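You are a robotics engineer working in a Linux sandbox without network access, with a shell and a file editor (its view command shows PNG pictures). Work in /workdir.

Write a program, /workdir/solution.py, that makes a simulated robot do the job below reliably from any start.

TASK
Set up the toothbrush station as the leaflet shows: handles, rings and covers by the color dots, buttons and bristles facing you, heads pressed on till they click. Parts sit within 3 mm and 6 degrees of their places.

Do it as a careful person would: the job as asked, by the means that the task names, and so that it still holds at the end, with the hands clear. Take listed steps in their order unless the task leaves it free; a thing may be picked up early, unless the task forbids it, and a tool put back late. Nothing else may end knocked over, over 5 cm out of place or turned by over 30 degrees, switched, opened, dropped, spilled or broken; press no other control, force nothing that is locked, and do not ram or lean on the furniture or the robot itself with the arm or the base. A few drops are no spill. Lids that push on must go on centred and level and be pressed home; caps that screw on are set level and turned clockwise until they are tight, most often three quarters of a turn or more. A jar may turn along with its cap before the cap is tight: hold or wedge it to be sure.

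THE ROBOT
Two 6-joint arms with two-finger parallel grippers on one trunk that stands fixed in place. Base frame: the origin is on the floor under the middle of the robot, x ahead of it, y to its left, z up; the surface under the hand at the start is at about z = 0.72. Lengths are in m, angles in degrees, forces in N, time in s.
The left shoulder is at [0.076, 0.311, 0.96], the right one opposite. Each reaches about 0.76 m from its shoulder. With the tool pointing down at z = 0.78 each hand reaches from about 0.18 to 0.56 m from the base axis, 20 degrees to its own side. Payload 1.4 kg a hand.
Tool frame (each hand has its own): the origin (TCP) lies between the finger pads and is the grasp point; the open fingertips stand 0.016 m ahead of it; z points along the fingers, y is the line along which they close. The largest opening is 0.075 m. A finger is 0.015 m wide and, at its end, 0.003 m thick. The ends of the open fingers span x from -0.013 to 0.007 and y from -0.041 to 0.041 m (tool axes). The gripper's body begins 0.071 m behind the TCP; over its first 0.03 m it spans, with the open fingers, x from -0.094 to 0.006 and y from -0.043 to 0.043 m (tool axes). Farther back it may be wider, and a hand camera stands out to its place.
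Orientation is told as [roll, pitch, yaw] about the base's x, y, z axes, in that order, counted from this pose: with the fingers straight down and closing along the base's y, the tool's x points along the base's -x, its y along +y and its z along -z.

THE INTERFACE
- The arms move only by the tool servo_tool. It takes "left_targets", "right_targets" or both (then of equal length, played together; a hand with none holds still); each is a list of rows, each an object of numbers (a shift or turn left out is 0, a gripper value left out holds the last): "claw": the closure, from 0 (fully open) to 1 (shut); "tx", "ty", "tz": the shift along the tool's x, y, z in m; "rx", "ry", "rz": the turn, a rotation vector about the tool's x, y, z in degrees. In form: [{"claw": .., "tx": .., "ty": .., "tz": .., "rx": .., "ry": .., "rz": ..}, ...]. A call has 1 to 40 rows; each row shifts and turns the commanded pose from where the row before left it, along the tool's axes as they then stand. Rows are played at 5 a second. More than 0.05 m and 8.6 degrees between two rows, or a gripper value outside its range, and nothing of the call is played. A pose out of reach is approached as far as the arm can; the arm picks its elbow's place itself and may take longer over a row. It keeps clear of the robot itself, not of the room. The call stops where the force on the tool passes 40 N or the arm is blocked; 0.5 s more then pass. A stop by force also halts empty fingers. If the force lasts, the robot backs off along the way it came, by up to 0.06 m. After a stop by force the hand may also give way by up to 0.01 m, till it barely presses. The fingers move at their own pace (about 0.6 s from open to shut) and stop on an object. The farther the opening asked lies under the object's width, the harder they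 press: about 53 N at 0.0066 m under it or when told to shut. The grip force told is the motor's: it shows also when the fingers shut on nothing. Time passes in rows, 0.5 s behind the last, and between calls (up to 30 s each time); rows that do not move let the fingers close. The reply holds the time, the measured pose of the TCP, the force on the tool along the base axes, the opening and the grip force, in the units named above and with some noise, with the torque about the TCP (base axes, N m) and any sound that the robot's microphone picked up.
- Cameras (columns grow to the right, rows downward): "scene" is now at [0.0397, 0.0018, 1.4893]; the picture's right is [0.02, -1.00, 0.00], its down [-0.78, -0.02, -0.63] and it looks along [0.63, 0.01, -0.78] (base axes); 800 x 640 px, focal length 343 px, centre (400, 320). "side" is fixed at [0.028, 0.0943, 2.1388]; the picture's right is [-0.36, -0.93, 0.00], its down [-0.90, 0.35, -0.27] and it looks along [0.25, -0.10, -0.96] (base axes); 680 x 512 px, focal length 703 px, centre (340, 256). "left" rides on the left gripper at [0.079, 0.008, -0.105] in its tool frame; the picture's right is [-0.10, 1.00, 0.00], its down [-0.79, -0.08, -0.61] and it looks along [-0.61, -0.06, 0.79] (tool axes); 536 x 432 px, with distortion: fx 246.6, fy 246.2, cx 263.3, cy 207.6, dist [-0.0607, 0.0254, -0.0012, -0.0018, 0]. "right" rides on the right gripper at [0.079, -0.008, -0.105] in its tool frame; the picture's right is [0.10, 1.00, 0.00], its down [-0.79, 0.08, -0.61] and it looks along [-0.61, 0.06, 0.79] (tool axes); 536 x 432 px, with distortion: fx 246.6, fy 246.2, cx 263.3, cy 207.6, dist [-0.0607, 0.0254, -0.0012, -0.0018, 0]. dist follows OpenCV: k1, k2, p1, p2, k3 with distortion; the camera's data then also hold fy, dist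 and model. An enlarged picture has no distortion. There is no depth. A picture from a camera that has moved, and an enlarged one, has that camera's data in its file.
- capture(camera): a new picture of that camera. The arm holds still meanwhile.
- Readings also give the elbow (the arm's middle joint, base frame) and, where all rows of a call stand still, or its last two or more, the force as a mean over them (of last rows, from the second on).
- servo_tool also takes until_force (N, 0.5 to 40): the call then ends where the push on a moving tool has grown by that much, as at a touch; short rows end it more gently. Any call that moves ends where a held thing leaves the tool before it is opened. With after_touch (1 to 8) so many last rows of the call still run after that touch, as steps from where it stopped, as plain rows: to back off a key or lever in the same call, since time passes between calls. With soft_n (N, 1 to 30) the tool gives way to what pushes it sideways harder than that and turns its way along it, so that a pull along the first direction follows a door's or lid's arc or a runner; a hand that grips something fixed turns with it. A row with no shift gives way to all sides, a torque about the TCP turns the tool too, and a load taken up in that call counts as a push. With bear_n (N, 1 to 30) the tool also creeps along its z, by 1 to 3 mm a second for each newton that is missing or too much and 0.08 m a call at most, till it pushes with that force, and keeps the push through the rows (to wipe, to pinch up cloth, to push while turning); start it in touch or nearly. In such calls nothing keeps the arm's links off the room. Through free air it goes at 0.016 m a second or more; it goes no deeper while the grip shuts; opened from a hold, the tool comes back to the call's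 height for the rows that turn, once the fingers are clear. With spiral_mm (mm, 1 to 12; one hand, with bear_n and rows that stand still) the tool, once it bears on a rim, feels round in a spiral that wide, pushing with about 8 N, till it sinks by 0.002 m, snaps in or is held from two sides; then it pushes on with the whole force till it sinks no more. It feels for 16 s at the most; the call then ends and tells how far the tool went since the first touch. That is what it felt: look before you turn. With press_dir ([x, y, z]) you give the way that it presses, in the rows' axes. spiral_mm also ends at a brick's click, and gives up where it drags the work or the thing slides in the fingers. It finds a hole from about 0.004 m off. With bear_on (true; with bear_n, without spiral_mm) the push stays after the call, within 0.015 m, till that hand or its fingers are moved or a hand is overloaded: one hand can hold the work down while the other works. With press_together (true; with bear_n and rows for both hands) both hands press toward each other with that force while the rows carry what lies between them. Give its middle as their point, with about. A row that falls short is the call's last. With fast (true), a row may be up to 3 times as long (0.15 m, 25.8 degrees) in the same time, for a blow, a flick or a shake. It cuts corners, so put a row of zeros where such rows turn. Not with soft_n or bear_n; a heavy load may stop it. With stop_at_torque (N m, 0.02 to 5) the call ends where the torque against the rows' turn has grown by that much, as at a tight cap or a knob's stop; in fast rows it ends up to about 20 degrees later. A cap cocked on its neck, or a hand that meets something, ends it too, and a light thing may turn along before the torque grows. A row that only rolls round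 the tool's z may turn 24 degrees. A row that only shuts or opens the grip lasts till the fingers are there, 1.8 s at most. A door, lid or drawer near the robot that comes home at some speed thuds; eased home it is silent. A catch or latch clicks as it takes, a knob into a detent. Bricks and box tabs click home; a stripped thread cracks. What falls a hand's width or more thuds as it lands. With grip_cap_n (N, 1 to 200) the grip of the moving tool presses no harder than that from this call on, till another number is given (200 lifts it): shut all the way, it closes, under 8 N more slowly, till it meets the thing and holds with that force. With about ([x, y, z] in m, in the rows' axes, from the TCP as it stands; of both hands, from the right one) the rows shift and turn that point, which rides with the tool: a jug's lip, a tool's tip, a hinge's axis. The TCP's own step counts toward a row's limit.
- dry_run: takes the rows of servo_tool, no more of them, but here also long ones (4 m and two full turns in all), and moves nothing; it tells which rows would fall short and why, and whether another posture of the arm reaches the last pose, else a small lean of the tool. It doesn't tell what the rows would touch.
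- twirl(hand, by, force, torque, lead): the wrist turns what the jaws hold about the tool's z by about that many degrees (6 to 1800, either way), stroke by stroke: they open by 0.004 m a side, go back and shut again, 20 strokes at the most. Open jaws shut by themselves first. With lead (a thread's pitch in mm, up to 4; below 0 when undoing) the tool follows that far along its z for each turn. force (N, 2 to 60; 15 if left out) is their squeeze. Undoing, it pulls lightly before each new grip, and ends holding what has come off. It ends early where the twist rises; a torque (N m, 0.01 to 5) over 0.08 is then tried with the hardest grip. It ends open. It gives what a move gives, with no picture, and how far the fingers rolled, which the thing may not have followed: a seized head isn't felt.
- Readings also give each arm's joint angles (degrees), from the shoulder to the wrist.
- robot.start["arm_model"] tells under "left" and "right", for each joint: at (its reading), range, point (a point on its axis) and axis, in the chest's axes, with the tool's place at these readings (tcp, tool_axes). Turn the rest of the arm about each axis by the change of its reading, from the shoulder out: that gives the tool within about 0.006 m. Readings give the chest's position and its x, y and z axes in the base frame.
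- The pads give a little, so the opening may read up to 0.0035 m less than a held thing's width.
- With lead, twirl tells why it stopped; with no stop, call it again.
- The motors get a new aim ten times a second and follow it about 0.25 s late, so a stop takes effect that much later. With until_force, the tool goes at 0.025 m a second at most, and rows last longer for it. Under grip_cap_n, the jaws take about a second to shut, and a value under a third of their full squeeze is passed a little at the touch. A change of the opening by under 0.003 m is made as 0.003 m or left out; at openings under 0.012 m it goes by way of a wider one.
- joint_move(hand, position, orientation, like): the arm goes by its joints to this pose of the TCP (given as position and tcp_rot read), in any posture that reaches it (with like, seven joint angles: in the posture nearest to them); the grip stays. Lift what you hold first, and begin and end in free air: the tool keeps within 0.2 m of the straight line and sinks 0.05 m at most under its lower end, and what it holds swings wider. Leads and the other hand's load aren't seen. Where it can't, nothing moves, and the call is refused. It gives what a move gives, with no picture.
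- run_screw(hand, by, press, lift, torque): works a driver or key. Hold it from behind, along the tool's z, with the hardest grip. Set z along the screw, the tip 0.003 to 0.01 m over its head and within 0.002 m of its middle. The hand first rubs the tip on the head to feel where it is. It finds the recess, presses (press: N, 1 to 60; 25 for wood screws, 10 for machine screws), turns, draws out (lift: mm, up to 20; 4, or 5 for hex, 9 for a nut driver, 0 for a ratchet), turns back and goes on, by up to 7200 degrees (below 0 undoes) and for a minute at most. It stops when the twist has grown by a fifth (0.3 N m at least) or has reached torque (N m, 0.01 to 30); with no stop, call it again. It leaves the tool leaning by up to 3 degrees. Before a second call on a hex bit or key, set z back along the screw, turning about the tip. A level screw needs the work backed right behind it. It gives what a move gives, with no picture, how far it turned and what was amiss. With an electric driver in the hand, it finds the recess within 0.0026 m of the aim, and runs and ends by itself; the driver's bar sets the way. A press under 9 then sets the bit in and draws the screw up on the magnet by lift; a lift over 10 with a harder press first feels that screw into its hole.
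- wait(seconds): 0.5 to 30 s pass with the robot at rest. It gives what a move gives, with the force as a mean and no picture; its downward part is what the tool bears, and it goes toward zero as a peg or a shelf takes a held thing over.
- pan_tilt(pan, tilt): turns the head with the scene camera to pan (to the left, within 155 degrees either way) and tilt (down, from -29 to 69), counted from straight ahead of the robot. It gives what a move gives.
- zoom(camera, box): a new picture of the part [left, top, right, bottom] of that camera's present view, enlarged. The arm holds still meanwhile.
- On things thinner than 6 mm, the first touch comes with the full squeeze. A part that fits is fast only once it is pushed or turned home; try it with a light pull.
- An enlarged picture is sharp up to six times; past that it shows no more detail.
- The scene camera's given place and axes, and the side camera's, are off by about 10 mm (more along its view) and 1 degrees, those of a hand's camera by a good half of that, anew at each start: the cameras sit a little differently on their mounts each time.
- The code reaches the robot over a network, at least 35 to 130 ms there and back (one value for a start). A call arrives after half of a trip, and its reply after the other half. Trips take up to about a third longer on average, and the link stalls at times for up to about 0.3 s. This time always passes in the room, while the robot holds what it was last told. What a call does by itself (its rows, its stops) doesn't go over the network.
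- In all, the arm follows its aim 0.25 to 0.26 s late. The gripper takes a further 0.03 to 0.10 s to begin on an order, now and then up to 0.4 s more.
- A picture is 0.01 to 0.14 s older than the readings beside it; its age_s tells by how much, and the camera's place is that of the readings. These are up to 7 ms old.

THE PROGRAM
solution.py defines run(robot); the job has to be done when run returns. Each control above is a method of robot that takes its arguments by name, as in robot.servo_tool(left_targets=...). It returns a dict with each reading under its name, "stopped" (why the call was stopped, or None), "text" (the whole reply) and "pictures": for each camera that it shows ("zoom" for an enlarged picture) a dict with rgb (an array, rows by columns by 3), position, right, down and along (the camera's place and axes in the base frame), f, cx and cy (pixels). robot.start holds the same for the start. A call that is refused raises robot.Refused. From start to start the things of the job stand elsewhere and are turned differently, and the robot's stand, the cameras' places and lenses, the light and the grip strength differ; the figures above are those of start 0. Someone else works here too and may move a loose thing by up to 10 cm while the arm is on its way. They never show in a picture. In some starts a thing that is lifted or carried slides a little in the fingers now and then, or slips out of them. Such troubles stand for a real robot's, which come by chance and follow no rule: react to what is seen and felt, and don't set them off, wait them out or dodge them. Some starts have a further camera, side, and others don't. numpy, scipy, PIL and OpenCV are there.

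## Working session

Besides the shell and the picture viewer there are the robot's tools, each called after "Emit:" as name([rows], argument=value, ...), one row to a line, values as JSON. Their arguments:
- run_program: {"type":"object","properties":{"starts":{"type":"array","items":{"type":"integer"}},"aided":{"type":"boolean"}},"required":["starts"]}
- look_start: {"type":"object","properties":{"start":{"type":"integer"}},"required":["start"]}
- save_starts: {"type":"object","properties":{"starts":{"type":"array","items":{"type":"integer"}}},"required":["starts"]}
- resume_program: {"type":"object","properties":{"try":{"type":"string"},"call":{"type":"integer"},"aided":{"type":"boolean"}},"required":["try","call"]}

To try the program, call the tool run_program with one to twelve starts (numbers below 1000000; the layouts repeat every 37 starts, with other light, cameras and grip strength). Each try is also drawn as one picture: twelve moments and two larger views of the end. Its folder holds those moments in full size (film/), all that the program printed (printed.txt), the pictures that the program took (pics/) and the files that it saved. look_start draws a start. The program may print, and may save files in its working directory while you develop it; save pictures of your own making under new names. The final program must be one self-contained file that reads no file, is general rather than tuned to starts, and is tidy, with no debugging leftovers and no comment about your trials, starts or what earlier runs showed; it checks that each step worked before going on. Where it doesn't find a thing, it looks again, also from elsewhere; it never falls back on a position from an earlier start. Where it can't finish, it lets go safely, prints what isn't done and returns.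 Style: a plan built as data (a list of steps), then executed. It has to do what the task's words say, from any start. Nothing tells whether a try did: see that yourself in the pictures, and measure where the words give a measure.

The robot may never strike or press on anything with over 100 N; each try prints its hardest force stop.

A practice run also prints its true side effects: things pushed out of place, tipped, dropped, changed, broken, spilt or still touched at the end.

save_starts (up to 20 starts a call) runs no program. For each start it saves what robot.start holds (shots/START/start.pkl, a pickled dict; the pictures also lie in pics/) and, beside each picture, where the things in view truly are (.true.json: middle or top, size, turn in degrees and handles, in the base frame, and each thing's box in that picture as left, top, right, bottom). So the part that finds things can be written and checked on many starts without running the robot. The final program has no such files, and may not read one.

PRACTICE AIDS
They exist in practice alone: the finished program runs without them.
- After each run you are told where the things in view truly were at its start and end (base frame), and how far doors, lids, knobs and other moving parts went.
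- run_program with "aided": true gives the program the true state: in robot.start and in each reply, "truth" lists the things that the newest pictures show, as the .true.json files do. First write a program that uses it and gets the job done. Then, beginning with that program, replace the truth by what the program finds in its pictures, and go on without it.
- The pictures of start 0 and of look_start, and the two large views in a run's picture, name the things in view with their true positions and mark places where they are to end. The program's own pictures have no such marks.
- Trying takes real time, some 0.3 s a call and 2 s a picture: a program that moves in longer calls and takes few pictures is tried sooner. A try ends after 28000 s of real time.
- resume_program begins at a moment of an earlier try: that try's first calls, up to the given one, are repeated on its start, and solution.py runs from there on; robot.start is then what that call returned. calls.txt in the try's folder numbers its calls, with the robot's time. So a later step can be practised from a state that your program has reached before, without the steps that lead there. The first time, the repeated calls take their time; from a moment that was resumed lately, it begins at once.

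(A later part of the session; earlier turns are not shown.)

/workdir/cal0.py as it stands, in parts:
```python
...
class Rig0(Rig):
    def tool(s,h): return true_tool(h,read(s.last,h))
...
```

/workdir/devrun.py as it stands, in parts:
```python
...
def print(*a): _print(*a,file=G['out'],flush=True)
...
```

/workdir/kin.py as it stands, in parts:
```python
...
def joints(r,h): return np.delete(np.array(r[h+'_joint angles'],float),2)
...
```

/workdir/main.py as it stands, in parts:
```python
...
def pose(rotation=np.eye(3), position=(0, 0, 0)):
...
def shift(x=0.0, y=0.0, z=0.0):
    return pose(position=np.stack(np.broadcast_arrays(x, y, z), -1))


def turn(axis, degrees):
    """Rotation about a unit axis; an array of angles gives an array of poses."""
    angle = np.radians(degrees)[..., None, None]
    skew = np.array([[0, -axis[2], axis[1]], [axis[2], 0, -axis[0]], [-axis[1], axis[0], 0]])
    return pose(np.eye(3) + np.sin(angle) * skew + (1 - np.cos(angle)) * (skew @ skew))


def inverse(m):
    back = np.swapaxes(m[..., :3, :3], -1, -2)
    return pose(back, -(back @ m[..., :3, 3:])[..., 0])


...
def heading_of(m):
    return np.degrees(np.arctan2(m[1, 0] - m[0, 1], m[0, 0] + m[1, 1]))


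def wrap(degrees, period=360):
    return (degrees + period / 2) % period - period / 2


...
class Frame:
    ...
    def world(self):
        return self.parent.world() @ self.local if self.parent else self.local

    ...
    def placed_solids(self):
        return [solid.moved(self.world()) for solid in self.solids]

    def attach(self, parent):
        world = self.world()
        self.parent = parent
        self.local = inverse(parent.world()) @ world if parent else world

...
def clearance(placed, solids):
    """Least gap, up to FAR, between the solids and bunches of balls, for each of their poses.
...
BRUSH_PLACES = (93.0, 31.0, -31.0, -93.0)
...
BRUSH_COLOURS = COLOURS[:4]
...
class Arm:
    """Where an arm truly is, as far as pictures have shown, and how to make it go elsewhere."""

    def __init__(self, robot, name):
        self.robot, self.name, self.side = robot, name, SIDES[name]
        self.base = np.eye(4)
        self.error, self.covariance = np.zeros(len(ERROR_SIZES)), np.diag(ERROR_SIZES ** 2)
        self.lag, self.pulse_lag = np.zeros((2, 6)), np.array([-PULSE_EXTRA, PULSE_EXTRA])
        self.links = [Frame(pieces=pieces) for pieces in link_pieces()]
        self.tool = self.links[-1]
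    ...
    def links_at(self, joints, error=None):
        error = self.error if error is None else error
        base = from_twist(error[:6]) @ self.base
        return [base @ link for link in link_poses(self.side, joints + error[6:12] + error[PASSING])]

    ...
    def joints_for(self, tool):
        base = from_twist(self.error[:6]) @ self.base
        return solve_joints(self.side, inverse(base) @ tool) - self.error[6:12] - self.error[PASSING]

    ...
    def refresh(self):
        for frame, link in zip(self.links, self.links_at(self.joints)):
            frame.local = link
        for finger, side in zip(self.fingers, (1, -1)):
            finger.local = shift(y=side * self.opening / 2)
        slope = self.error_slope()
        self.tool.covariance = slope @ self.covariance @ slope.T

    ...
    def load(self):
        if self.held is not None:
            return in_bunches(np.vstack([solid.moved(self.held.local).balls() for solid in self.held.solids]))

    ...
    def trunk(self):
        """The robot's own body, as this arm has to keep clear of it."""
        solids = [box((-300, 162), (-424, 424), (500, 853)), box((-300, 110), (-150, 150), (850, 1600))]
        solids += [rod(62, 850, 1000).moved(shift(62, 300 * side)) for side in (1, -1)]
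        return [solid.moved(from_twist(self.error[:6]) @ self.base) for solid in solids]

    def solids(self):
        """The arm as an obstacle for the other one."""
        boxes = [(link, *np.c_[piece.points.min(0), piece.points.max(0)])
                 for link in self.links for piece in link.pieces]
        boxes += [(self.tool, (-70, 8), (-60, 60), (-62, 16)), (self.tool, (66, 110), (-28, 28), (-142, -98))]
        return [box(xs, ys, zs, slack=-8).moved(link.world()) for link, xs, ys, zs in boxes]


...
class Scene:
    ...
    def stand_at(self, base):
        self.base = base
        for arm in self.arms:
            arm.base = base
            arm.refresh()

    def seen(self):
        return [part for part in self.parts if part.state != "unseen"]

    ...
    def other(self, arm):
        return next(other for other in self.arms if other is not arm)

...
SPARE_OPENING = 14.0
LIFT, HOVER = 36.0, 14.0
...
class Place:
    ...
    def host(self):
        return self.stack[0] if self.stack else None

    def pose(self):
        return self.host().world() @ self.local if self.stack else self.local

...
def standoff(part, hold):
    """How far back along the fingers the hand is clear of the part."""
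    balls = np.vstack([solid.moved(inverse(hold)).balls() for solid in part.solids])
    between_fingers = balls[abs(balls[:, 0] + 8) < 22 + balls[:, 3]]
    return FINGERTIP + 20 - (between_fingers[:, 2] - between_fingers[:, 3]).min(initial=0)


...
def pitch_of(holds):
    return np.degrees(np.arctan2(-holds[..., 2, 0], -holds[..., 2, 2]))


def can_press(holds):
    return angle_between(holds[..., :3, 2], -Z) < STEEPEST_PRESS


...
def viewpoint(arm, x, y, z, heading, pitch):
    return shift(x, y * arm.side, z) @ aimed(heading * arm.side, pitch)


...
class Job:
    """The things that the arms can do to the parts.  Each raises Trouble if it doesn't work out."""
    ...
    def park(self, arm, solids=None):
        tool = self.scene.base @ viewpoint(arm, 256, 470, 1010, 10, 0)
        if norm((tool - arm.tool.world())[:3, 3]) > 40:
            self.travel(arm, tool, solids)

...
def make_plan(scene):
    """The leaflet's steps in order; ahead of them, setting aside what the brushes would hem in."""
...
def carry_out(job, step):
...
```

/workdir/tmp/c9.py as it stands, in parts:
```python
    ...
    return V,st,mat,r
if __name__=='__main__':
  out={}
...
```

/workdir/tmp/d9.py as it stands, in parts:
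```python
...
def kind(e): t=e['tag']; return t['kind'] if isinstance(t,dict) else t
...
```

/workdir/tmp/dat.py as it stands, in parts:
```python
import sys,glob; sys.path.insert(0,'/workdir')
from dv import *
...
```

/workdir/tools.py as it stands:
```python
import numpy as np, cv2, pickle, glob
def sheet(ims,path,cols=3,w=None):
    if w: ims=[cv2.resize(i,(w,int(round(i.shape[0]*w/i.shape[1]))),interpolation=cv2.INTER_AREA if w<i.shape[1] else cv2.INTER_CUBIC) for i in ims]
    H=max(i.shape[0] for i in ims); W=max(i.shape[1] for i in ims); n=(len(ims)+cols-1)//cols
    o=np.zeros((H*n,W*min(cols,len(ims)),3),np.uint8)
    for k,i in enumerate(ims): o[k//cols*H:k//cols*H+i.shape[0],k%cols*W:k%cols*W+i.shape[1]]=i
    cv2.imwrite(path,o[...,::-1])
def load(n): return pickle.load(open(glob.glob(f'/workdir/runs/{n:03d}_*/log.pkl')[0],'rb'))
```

```bash
cd /workdir && cat > tmp/ps.py <<'E'
"""dev: planner-only simulation on true layouts (int) or synthetic ones (sN)"""
import sys,json,glob,pickle,time; sys.path.insert(0,'/workdir')
import main as m
from main import *
np.set_printoptions(suppress=True,linewidth=220,precision=0)
START=pickle.load(open('/workdir/shots/0/start.pkl','rb'))
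class Stub:
    Refused=KeyError; start=START
    def capture(s,camera): return {'pictures':{camera:START['pictures'][camera]}}
def layout(k):
    T={}
    for f in glob.glob(f'/workdir/shots/{k}/pics/*.true.json'):
        for t in json.load(open(f))['things']: T[t['name']]=t
    g=np.array(T['green toothbrush handle']['centre'])*1e3; O=np.array([round((g[0]-.5)/50)*50+7,round((g[1]-341+20)/50)*50-20,762.])
    L={}
    for n,t in T.items():
        s=n.split()[-1].replace('case','floss')
        if s in('cover','tube','floss','timer','cup'):
            c=np.array(t['centre'])*1e3-O; L[(s,n.split()[0] if s=='cover' else None)]=(c,t['yaw']+90,t['tilt'])
    return O,L
def synthetic(seed):
    r=np.random.default_rng(seed); O,L=layout(int(r.integers(12))); O[0]=r.choice([307,357,407]); O[1]=r.choice([-70,-20,30]); return O,L
def build(O,L):
    J=Sim(Stub()); S=J.scene; S.stand_at(shift(*-O)); S.dots=dict(zip(BRUSH_COLOURS,BRUSH_PLACES)); hy=[232,180,-180,-232]
    for p in S.parts:
        p.state='loose'
        if p.sort=='handle': p.local=shift(-80,dict(green=341,pink=276,blue=-274,yellow=-340.5)[p.colour],-17)@turn(Y,90)
        elif p.sort=='ring': p.local=shift(172,dict(yellow=232,blue=180,pink=-180,green=-232)[p.colour],-22)
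        elif p.sort=='head': p.local=shift(103,hy.pop(),-30)
        else:
            c,yaw,tilt=L[(p.sort,p.colour)]
            R=turn(Z,yaw)@turn(Y,tilt) if tilt!=45 else turn(Y,45)
            p.local=shift(*c)@R@shift(z=-p.kind.height/2)
    for a in S.arms: J.jump(a,S.base@viewpoint(a,256,470,1010,10,0))
    return J
class Sim(Job):
    def jump(s,arm,tool): arm.joints=arm.joints_for(tool); arm.refresh()
    def travel(s,arm,tool,solids=None):
        arm.follow=lambda path,free=False: (s.jump(arm,tool),s.stats.append(len(path)))
        Job.travel(s,arm,tool,solids)
    stats=[]
    def glide(s,arm,tool,speed=0): s.jump(arm,tool)
    def pick(s,part,g):
        a=g.arm; s.park(s.scene.other(a)); a.opening=g.opening; s.travel(a,part.world()@g.hold@shift(z=-standoff(part,g.hold))); s.jump(a,part.world()@g.hold)
        a.opening=g.opening-SPARE_OPENING-1.5; part.attach(a.tool); part.state,a.held,part.touched,s.misses='held',part,True,0; s.jump(a,shift(z=LIFT)@a.tool.world())
        h=g.hold; s.out+=f" {str(part)[4:].replace(' ','_')}[{a.name[0]} {g.cost:.0f} p{pitch_of(h):.0f} s{np.degrees(np.arctan2(-h[0,1],h[1,1])):.0f}]"
        s.worst=max(s.worst,g.cost); s.moves+=1
    def drop(s,a,place,turned):
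        p=a.held; s.travel(a,shift(z=p.kind.gate+HOVER)@place.pose()@turned@inverse(p.local)); s.jump(a,place.pose()@turned@inverse(p.local)); hold=inverse(p.local)
        p.attach(place.host()); a.held=None; p.state='loose'; a.opening+=11; s.jump(a,a.tool.world()@shift(z=-standoff(p,hold))); return p,hold
    def insert(s,a,place,turned):
        p,hold=s.drop(a,place,turned)
        if (not p.kind.period or abs(wrap(heading_of(turned),p.kind.period))<1) and (p.sort!='head' or can_press(hold)): p.state='placed'
        else: s.out+='~'
    def lay_down(s,a,place,turned): s.drop(a,place,turned); s.out+=f'>{place.manner[0]}{place.pose()[:2,3]}'
    def recover(s): s.out+=' TROUBLE'
if __name__=='__main__':
  for k in sys.argv[1:]:
    O,L=synthetic(int(k[1:])) if k[0]=='s' else layout(int(k)); J=build(O,L); J.out=''; J.worst=J.moves=0; J.scene.overview=lambda *a,**k:[]; t=time.process_time()
    m.MOVES_PER_STEP=4; m.print=lambda *a:setattr(J,'out',J.out+' !'+a[0])
    for st in make_plan(J.scene): carry_out(J,st)
    print('==',k,O[:2],'moves',J.moves,'worst %.0f cpu %.0f'%(J.worst,time.process_time()-t),'MISSING',[str(p) for p in J.scene.parts if p.state!='placed']); print(J.out,flush=True)
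E
(python tmp/ps.py 0 1 2 3 4 5 > tmp/o1.txt 2>&1 & python tmp/ps.py 6 7 8 9 10 11 > tmp/o2.txt 2>&1; wait); cat tmp/o1.txt tmp/o2.txt
```

```text
== 0 [407. -20.] moves 20 worst 13 cpu 44 MISSING []
 green_handle[l 6 p70 s-0] yellow_handle[r 5 p70 s-0] pink_handle[l 12 p65 s-0] blue_handle[r 12 p65 s-0] green_ring[r 3 p20 s-0] yellow_ring[l 4 p30 s-0] blue_ring[l 3 p20 s-0] pink_ring[r 3 p20 s-0] yellow_head[r 4 p20 s15] blue_head[l 4 p20 s-15] pink_head[r 3 p10 s45] green_head[l 4 p20 s-75] pink_cover[l 3 p30 s30] blue_cover[r 3 p30 s120] green_cover[l 3 p20 s-90] yellow_cover[r 3 p20 s-0] floss[r 13 p40 s90] tube[l 4 p40 s-0] cup[r 4 p40 s120] !Working on the cup: the right arm finds no clear way. TROUBLE timer[r 2 p40 s60]
== 1 [307. -20.] moves 25 worst 26 cpu 62 MISSING ['the floss']
 green_handle[l 24 p70 s-0]>u[ 75. 540.] green_handle[l 3 p40 s-45] yellow_handle[r 24 p70 s-0]>u[ -75. -540.] yellow_handle[r 3 p30 s-0] pink_handle[l 26 p70 s-0]>u[-75. 540.] pink_handle[l 6 p30 s-0] blue_handle[r 26 p70 s-0]>u[ -75. -540.] blue_handle[r 5 p30 s-15] green_ring[r 2 p10 s15] yellow_ring[l 3 p20 s-0] blue_ring[l 2 p10 s-15] pink_ring[r 4 p20 s75] yellow_head[r 4 p20 s15] blue_head[l 4 p0 s30] pink_head[r 3 p10 s60] green_head[l 4 p0 s-0] pink_cover[l 3 p20 s-165] blue_cover[r 2 p20 s45] green_cover[l 3 p20 s-0] yellow_cover[r 2 p20 s-0] floss[r 8 p20 s90] !Working on the floss: the right arm finds no clear way. TROUBLE !Working on the floss: the right arm finds no clear way. TROUBLE>u[   0. -540.] floss[r 8 p20 s90] !Working on the floss: the right arm finds no clear way. TROUBLE>u[   0. -540.] tube[l 13 p10 s90] cup[r 12 p55 s-165] timer[r 7 p50 s-60]
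== 2 [357. -20.] moves 21 worst 25 cpu 50 MISSING []
 green_handle[l 13 p55 s-0] yellow_handle[r 8 p60 s-0] pink_handle[l 22 p65 s-15] blue_handle[r 25 p75 s-0]>u[ -75. -540.] blue_handle[r 3 p50 s-15] green_ring[r 3 p10 s15] yellow_ring[l 4 p30 s-0] blue_ring[l 2 p10 s-15] pink_ring[r 2 p10 s15] yellow_head[r 4 p20 s15] blue_head[l 4 p20 s-15] pink_head[r 3 p10 s60] green_head[l 3 p10 s-15] blue_cover[r 3 p30 s60] pink_cover[l 3 p30 s-150] green_cover[l 3 p20 s-0] yellow_cover[r 3 p20 s-0] floss[r 12 p30 s90] !Working on the floss: the right arm finds no clear way. TROUBLE tube[l 13 p10 s90] cup[l 6 p55 s105] timer[r 4 p50 s-135]
== 3 [357. -20.] moves 22 worst 25 cpu 56 MISSING ['the floss']
 green_handle[l 13 p55 s-0] yellow_handle[r 8 p60 s-0] pink_handle[l 22 p65 s-15] !Working on the blue handle: the left arm finds no clear way. TROUBLE !Working on the blue handle: the left arm finds no clear way. TROUBLE blue_handle[r 25 p75 s-0]>u[ -75. -540.] blue_handle[r 3 p50 s-15] green_ring[r 3 p10 s15] yellow_ring[l 4 p30 s-0] blue_ring[l 2 p10 s-15] pink_ring[r 2 p10 s15] yellow_head[r 4 p20 s15] blue_head[l 4 p20 s-15] pink_head[r 3 p10 s60] green_head[l 3 p10 s-15] blue_cover[r 3 p30 s-150] yellow_cover[r 2 p20 s75] pink_cover[l 3 p30 s120] green_cover[l 3 p20 s-0] floss[l 19 p20 s-0]>u[ 75. 540.] floss[l 10 p20 s90] !Working on the floss: the left arm finds no clear way. TROUBLE !Working on the floss: the left arm finds no clear way. TROUBLE>u[ 75. 540.] tube[l 11 p20 s-90] cup[l 8 p55 s75] !Working on the timer: the left arm finds no clear way. TROUBLE timer[r 5 p50 s75]
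== 4 [407. -20.] moves 21 worst 17 cpu 43 MISSING []
 green_handle[l 6 p70 s-0] yellow_handle[r 5 p70 s-0] pink_handle[l 12 p65 s-0] blue_handle[r 12 p65 s-0] green_ring[r 3 p20 s-0] yellow_ring[l 5 p30 s-60] blue_ring[l 3 p20 s-30] pink_ring[r 3 p20 s-0] yellow_head[r 4 p20 s15] blue_head[l 4 p10 s-0] pink_head[r 3 p10 s-0] green_head[l 5 p20 s-15] pink_cover[l 17 p85 s-0] blue_cover[r 4 p30 s-120] green_cover[l 3 p20 s-105] yellow_cover[r 3 p20 s-0] floss[r 8 p40 s180] tube[l 5 p30 s-0] cup[r 6 p40 s-60] !Working on the cup: the right arm finds no clear way. TROUBLE !Working on the cup: the right arm finds no clear way. TROUBLE>u[   0. -462.] cup[r 4 p40 s-60] timer[r 2 p40 s165]
== 5 [357.  30.] moves 24 worst 31 cpu 47 MISSING []
 floss[l 19 p10 s180]>u[ 75. 462.] timer[r 29 p75 s-0]>u[ -75. -540.] green_handle[l 12 p65 s-0] yellow_handle[r 11 p65 s-0] tube[l 19 p0 s-90]>u[  0. 540.] pink_handle[l 17 p65 s-15] !Working on the blue handle: the left arm finds no clear way. TROUBLE blue_handle[r 31 p70 s15]>u[   0. -540.] blue_handle[r 4 p40 s-0] green_ring[r 3 p20 s-0] yellow_ring[l 3 p20 s-0] blue_ring[l 2 p10 s-15] pink_ring[r 2 p10 s15] yellow_head[r 4 p20 s15] blue_head[l 3 p0 s30] pink_head[r 3 p10 s60] green_head[l 3 p10 s-0] pink_cover[l 23 p70 s-15] blue_cover[r 5 p40 s60] yellow_cover[r 2 p20 s120] green_cover[l 3 p20 s-0] floss[l 10 p20 s-90] !Working on the floss: the left arm finds no clear way. TROUBLE tube[l 6 p60 s-90] cup[l 6 p55 s15] timer[r 4 p55 s-0]
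== 6 [407.  30.] moves 20 worst 13 cpu 45 MISSING []
 green_handle[l 6 p70 s-0] yellow_handle[r 5 p70 s-0] pink_handle[l 12 p65 s-0] blue_handle[r 13 p75 s15] green_ring[r 4 p30 s-0] yellow_ring[l 5 p30 s-60] blue_ring[l 3 p20 s15] pink_ring[r 3 p20 s15] yellow_head[r 4 p10 s-0] blue_head[l 4 p0 s45] pink_head[r 4 p20 s15] green_head[l 4 p10 s-30] blue_cover[r 4 p40 s-60] pink_cover[l 3 p30 s-0] green_cover[l 3 p20 s-0] yellow_cover[r 2 p20 s-90] floss[r 6 p40 s-0] tube[l 6 p60 s90] cup[r 4 p40 s15] timer[r 2 p50 s-60]
== 7 [357. -70.] moves 22 worst 30 cpu 71 MISSING ['the floss', 'the blue cover']
 floss[r 19 p10 s90]>u[   0. -540.] green_handle[l 12 p55 s-0] yellow_handle[r 9 p65 s-0] pink_handle[l 30 p80 s-15]>u[ 75. 462.] pink_handle[l 4 p40 s-0] blue_handle[r 19 p65 s15] green_ring[r 3 p10 s-0] yellow_ring[l 5 p30 s-75] blue_ring[l 3 p20 s-0] pink_ring[r 2 p10 s-0] yellow_head[r 3 p0 s-30] blue_head[l 4 p10 s-90] pink_head[r 3 p10 s-0] green_head[l 4 p20 s-75] pink_cover[l 4 p30 s135] !Working on the blue cover: there is no way to take the blue cover. TROUBLE !Working on the blue cover: there is no way to take the blue cover. TROUBLE !Working on the blue cover: there is no way to take the blue cover. TROUBLE !Working on the blue cover: there is no way to take the blue cover. TROUBLE green_cover[l 3 p20 s-15] yellow_cover[r 3 p20 s-15] floss[r 8 p20 s90] !Working on the floss: the right arm finds no clear way. TROUBLE !Working on the floss: the right arm finds no clear way. TROUBLE>u[   0. -540.] floss[r 8 p20 s90] !Working on the floss: the right arm finds no clear way. TROUBLE>u[   0. -540.] tube[r 7 p20 s90] cup[l 7 p50 s-75] !Working on the timer: the left arm finds no clear way. TROUBLE timer[r 5 p50 s-60]
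== 8 [407. -20.] moves 22 worst 12 cpu 66 MISSING []
 green_handle[l 6 p70 s-0] yellow_handle[r 5 p70 s-0] pink_handle[l 12 p65 s-0] blue_handle[r 12 p65 s-0] green_ring[r 3 p20 s-0] yellow_ring[l 4 p30 s-0] blue_ring[l 3 p20 s-0] pink_ring[r 3 p20 s-0] yellow_head[r 4 p20 s15] blue_head[l 4 p20 s-15] pink_head[r 3 p10 s45] green_head[l 4 p20 s-0] blue_cover[r 5 p40 s90] pink_cover[l 3 p30 s-75] yellow_cover[r 3 p20 s75] green_cover[l 3 p20 s-0] floss[l 8 p30 s180] tube[r 4 p30 s-0] cup[r 4 p40 s-105] !Working on the cup: the right arm finds no clear way. TROUBLE !Working on the cup: the right arm finds no clear way. TROUBLE>u[   0. -462.] cup[r 4 p40 s-105] timer[r 3 p40 s45] !Working on the timer: the right arm finds no clear way. TROUBLE !Working on the timer: the right arm finds no clear way. TROUBLE>u[   0. -462.] timer[r 2 p40 s45]
== 9 [407.  30.] moves 21 worst 13 cpu 60 MISSING []
 green_handle[l 6 p70 s-0] yellow_handle[r 5 p70 s-0] pink_handle[l 11 p65 s-0] blue_handle[r 13 p75 s15] green_ring[r 4 p30 s-0] yellow_ring[l 4 p30 s-0] blue_ring[l 3 p20 s-0] pink_ring[r 3 p20 s15] yellow_head[r 4 p20 s15] blue_head[l 4 p20 s-15] pink_head[r 4 p20 s-0] green_head[l 3 p10 s-0] blue_cover[r 4 p40 s45] pink_cover[l 3 p30 s-15] green_cover[l 3 p20 s-0] yellow_cover[r 3 p20 s120] floss[l 6 p30 s180] !Working on the floss: the left arm finds no clear way. TROUBLE !Working on the floss: the left arm finds no clear way. TROUBLE>u[-75. 540.] floss[l 5 p30 s180] tube[l 5 p30 s180] cup[l 6 p40 s105] timer[r 2 p50 s165]
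== 10 [307. -70.] moves 25 worst 30 cpu 42 MISSING ['the floss']
 green_handle[l 24 p70 s-0]>u[ 75. 540.] green_handle[l 4 p30 s30] yellow_handle[r 23 p65 s-0]>u[   0. -540.] yellow_handle[r 2 p40 s45] pink_handle[l 30 p70 s-15]>u[ 75. 540.] pink_handle[l 5 p30 s-0] blue_handle[r 25 p75 s-0]>u[ -75. -540.] blue_handle[r 5 p40 s-30] green_ring[r 3 p10 s-0] yellow_ring[r 11 p40 s60] blue_ring[l 2 p10 s-15] pink_ring[r 2 p10 s-0] yellow_head[r 4 p10 s-0] blue_head[l 4 p10 s-90] pink_head[r 3 p0 s30] green_head[l 3 p10 s-15] blue_cover[r 3 p20 s30] pink_cover[l 4 p30 s-105] green_cover[l 3 p30 s-30] yellow_cover[r 3 p20 s165] floss[l 19 p20 s180]>u[ 75. 462.] floss[l 10 p20 s-90] !Working on the floss: the left arm finds no clear way. TROUBLE !Working on the floss: the left arm finds no clear way. TROUBLE>u[ 75. 462.] tube[l 5 p60 s-90] cup[r 9 p0 s135] !Working on the cup: the right arm finds no clear way. TROUBLE timer[r 6 p50 s-135]
== 11 [357. -70.] moves 22 worst 27 cpu 59 MISSING []
 green_handle[l 12 p55 s-0] yellow_handle[r 9 p65 s-0] pink_handle[l 27 p70 s-0]>u[-75. 540.] pink_handle[l 5 p40 s-0] blue_handle[r 19 p65 s15] !Working on the green ring: the right arm finds no clear way. TROUBLE !Working on the green ring: the right arm finds no clear way. TROUBLE green_ring[r 3 p10 s-0] yellow_ring[l 5 p30 s-0] blue_ring[l 3 p20 s-0] pink_ring[r 2 p10 s-0] yellow_head[r 3 p0 s-30] blue_head[l 4 p10 s-90] pink_head[r 3 p10 s-0] green_head[l 4 p20 s-0] pink_cover[l 16 p60 s-15] blue_cover[r 3 p20 s-165] green_cover[l 3 p20 s120] yellow_cover[r 3 p20 s-15] floss[l 20 p40 s-0]>u[ 75. 462.] floss[l 10 p20 s-90] !Working on the floss: the left arm finds no clear way. TROUBLE tube[r 11 p20 s90] cup[l 5 p55 s120] !Working on the timer: the left arm finds no clear way. TROUBLE !Working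 on the timer: the left arm finds no clear way. TROUBLE timer[r 4 p50 s105]
```

```bash
cd /workdir && cat > tmp/ps2.py <<'E'
from ps import *
np.set_printoptions(suppress=True,linewidth=220,precision=0)
def who(S,arm,joints,but=()):
    names={id(S.table):'table',id(S.mat):'mat',id(S.station):'station',id(S.leaflet):'leaflet'}
    res=[]
    things=[(names.get(id(t)) or str(t)[4:],t.placed_solids()) for t in (*S.fixtures,*S.seen()) if t is not arm.held and t not in but]+[('trunk',arm.trunk()),('other',S.other(arm).solids())]
    links=arm.links_at(joints[None])
    bits={f'L{k}':(links[k],b) for k,b in arm.link_bunches.items()}
    for sd,b in zip((1,-1),arm.finger_bunches): bits[f'f{sd}']=(links[-1]@shift(y=sd*arm.opening/2),b)
    if arm.held: bits['load']=(links[-1],arm.load())
    for n,sol in things:
        for bn,pl in bits.items():
            g=clearance([pl],sol)[0]
            if g<22: res.append((round(g,1),n,bn))
    return sorted(res)[:4]
orig=Sim.travel
def travel(s,arm,tool,solids=None):
    try: orig(s,arm,tool,solids)
    except Trouble:
        g=arm.joints_for(tool); print(arm.name,'held',arm.held,'\n  from',arm.joints,arm.tool.world()[:3,3],who(s.scene,arm,arm.joints),'\n  to',g,tool[:3,3],tool[:3,2]*100,who(s.scene,arm,g)); raise
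Sim.travel=travel
if __name__=='__main__':
  for k in sys.argv[1:]:
    O,L=layout(int(k)); J=build(O,L); J.out=''; J.worst=J.moves=0; J.scene.overview=lambda *a,**k:[]; m.MOVES_PER_STEP=2; m.print=lambda *a:0; print('==',k)
    for st in make_plan(J.scene): carry_out(J,st)
E
cd tmp; (python ps2.py 3 8 > o1.txt 2>&1 & python ps2.py 1 11 > o2.txt 2>&1; wait); cat o1.txt o2.txt
```

```text
== 3
left held None 
  from [ 65.  31. 135. -40. 134.  27.] [-29. -15.  47.] [(np.float64(0.6), 'trunk', 'L2'), (np.float64(12.2), 'trunk', 'L6'), (np.float64(15.3), 'trunk', 'L3')] 
  to [-37.   6.  92.  83.  90. -27.] [-101.  490.  248.] [   0.    0. -100.] []
left held None 
  from [ 65.  31. 135. -40. 134.  27.] [-29. -15.  47.] [(np.float64(0.6), 'trunk', 'L2'), (np.float64(12.2), 'trunk', 'L6'), (np.float64(15.3), 'trunk', 'L3')] 
  to [-37.   6.  92.  83.  90. -27.] [-101.  490.  248.] [   0.    0. -100.] []
left held the floss 
  from [-28.  44.  84.  53. 110.  92.] [ 77. 536.  39.] [] 
  to [ 46.  27. 108.  30.  76. -42.] [-36.  35.  59.] [ -0. -34. -94.] [(np.float64(8.4), 'green cover', 'L6'), (np.float64(10.3), 'pink cover', 'L6'), (np.float64(12.9), 'green head', 'L6'), (np.float64(14.8), 'pink head', 'L6')]
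left held None 
  from [ 27.   7. 125.  33.  64. -60.] [-36. 143. 103.] [] 
  to [ 66.  42. 106. -20. 112.  16.] [ -32. -145.   40.] [ 64. -52. -57.] [(np.float64(16.8), 'trunk', 'L2'), (np.float64(16.9), 'yellow cover', 'f1'), (np.float64(21.0), 'yellow head', 'f1')]
== 8
right held the cup 
  from [ 20.  52.  73.  24.  63. -36.] [157. -42.  49.] [] 
  to [ 35.  11. 140.  -9. 103.  16.] [-42. -95.  57.] [ 62.  17. -77.] [(np.float64(17.0), 'station', 'load'), (np.float64(19.4), 'yellow cover', 'f-1')]
right held the cup 
  from [ 20.  52.  73.  24.  63. -36.] [157. -42.  49.] [] 
  to [ 35.  11. 140.  -9. 103.  16.] [-42. -95.  57.] [ 62.  17. -77.] [(np.float64(17.0), 'station', 'load'), (np.float64(19.4), 'yellow cover', 'f-1')]
right held the timer 
  from [ -0.  53.  77.   2.  78. -10.] [ 262. -257.   61.] [] 
  to [ 41.  10. 141. -21.  99.   7.] [-41. -37.  81.] [ 66.  38. -64.] [(np.float64(17.0), 'station', 'load')]
== 1
right held the floss 
  from [18. 38. 92. 30. 95. 13.] [ 182. -148.   51.] [] 
  to [ 54.  24. 113.  27.  78. -34.] [-36.  25.  59.] [  0.  34. -94.] [(np.float64(8.1), 'green cover', 'L6'), (np.float64(11.1), 'blue cover', 'L6'), (np.float64(12.6), 'green head', 'L6'), (np.float64(15.6), 'blue head', 'L6')]
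right held the floss 
  from [18. 38. 92. 30. 95. 13.] [ 182. -148.   51.] [] 
  to [ 54.  24. 113.  27.  78. -34.] [-36.  25.  59.] [  0.  34. -94.] [(np.float64(8.1), 'green cover', 'L6'), (np.float64(11.1), 'blue cover', 'L6'), (np.float64(12.6), 'green head', 'L6'), (np.float64(15.6), 'blue head', 'L6')]
== 11
right held None 
  from [ 63.  28. 142. -45. 132.  25.] [-29.  77.  47.] [(np.float64(2.6), 'trunk', 'L2'), (np.float64(12.2), 'trunk', 'L6'), (np.float64(12.8), 'trunk', 'L3')] 
  to [-0. 51. 74. 45. 90. -0.] [ 161. -232.   28.] [ 17.   0. -98.] []
right held None 
  from [ 63.  28. 142. -45. 132.  25.] [-29.  77.  47.] [(np.float64(2.6), 'trunk', 'L2'), (np.float64(12.2), 'trunk', 'L6'), (np.float64(12.8), 'trunk', 'L3')] 
  to [-0. 51. 74. 45. 90. -0.] [ 161. -232.   28.] [ 17.   0. -98.] []
right held None 
  from [ 63.  28. 142. -45. 132.  25.] [-29.  77.  47.] [(np.float64(2.6), 'trunk', 'L2'), (np.float64(12.2), 'trunk', 'L6'), (np.float64(12.8), 'trunk', 'L3')] 
  to [-37.   6.  92.  83.  90. -27.] [-101. -400.  248.] [   0.   -0. -100.] []
right held None 
  from [ 63.  28. 142. -45. 132.  25.] [-29.  77.  47.] [(np.float64(2.6), 'trunk', 'L2'), (np.float64(12.2), 'trunk', 'L6'), (np.float64(12.8), 'trunk', 'L3')] 
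  to [-37.   6.  92.  83.  90. -27.] [-101. -400.  248.] [   0.   -0. -100.] []
right held None 
  from [ 63.  28. 142. -45. 132.  25.] [-29.  77.  47.] [(np.float64(2.6), 'trunk', 'L2'), (np.float64(12.2), 'trunk', 'L6'), (np.float64(12.8), 'trunk', 'L3')] 
  to [-37.   6.  92.  83.  90. -27.] [-101. -400.  248.] [   0.   -0. -100.] []
```

```bash
cd /workdir && python - <<'E'
import cv2,json,glob,numpy as np
from tools import sheet
ims=[]
for k,name in ((7,'blue bristle cover'),(5,'red sand timer'),(8,'red sand timer'),(1,'teal rinse cup'),(11,'pink bristle cover'),(7,'pink bristle cover')):
  for cam in ('side','scene'):
    f=glob.glob(f'shots/{k}/pics/*_{cam}.true.json')[0]; T={t['name']:t for t in json.load(open(f))['things']}
    if name not in T: continue
    t=T[name]; 
    if cam=='side': print(k,t)
    b=t['box']; c=((b[0]+b[2])/2,(b[1]+b[3])/2); im=cv2.imread(f.replace('.true.json','.png'))[...,::-1]
    ims.append(cv2.resize(cv2.getRectSubPix(im.copy(),(90,90),c),None,fx=3.5,fy=3.5,interpolation=cv2.INTER_CUBIC))
sheet(ims,'tmp/a.png',4)
E
```

```text
7 {'name': 'blue bristle cover', 'centre': [0.573, -0.45, 0.732], 'size': [0.025, 0.025, 0.031], 'yaw': 85.0, 'tilt': 90, 'foot_top_z': [0.714, 0.75], 'box': [173, 439, 189, 459]}
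5 {'name': 'red sand timer', 'centre': [0.582, -0.066, 0.757], 'size': [0.02, 0.02, 0.07], 'yaw': 109.0, 'tilt': 45, 'foot_top_z': [0.722, 0.791], 'box': [255, 410, 268, 448]}Traceback (most recent call last):
  File "<stdin>", line 10, in <module>
KeyError: 'box'
```

View /workdir/tmp/a.png

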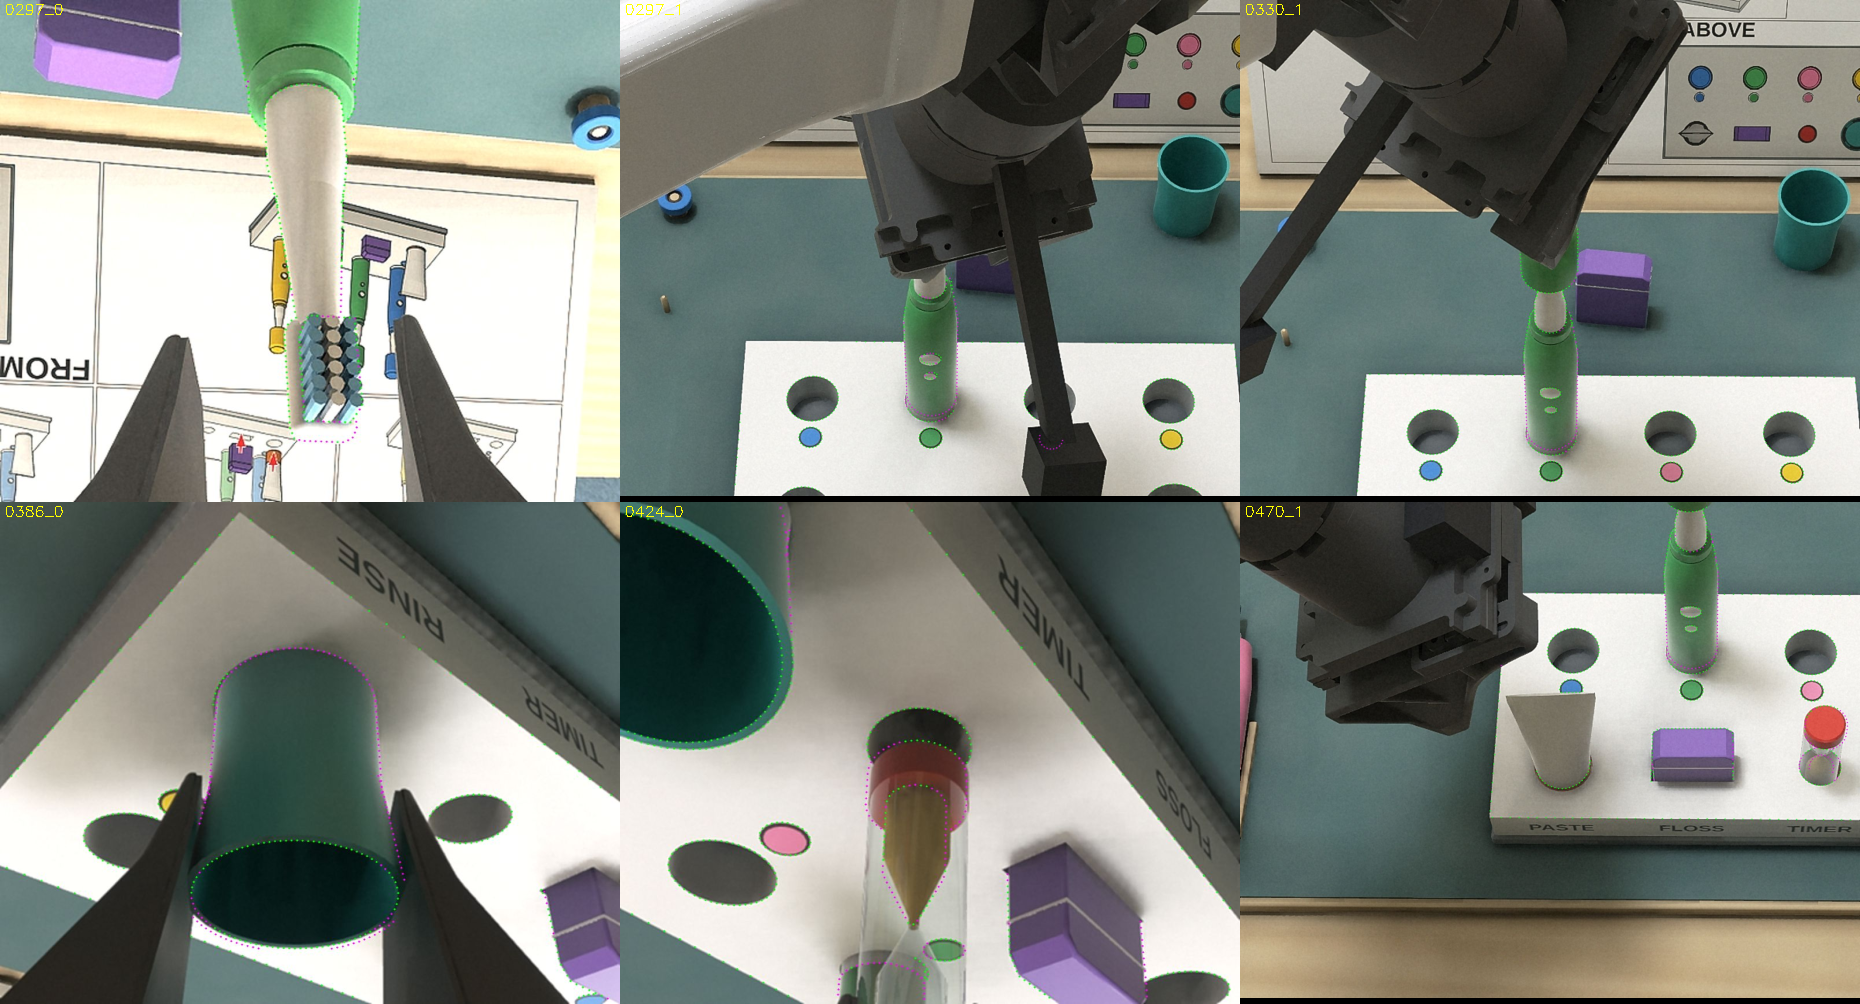

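```bash
cd /workdir && python - <<'E'
import cv2,json,glob,numpy as np
from tools import sheet
ims=[]
for k,name in ((7,'blue bristle cover'),(5,'red sand timer'),(8,'red sand timer'),(1,'teal rinse cup')):
  for cam in ('side','scene'):
    f=glob.glob(f'shots/{k}/pics/*_{cam}.true.json')[0]; T={t['name']:t for t in json.load(open(f))['things']}
    if name not in T or 'box' not in T[name]: continue
    t=T[name]; 
    b=t['box']; c=((b[0]+b[2])/2,(b[1]+b[3])/2); im=cv2.imread(f.replace('.true.json','.png'))[...,::-1]
    ims.append(cv2.resize(cv2.getRectSubPix(im.copy(),(90,90),c),None,fx=3.5,fy=3.5,interpolation=cv2.INTER_CUBIC))
sheet(ims,'tmp/a.png',4)
E
```

```text
(no output)
```

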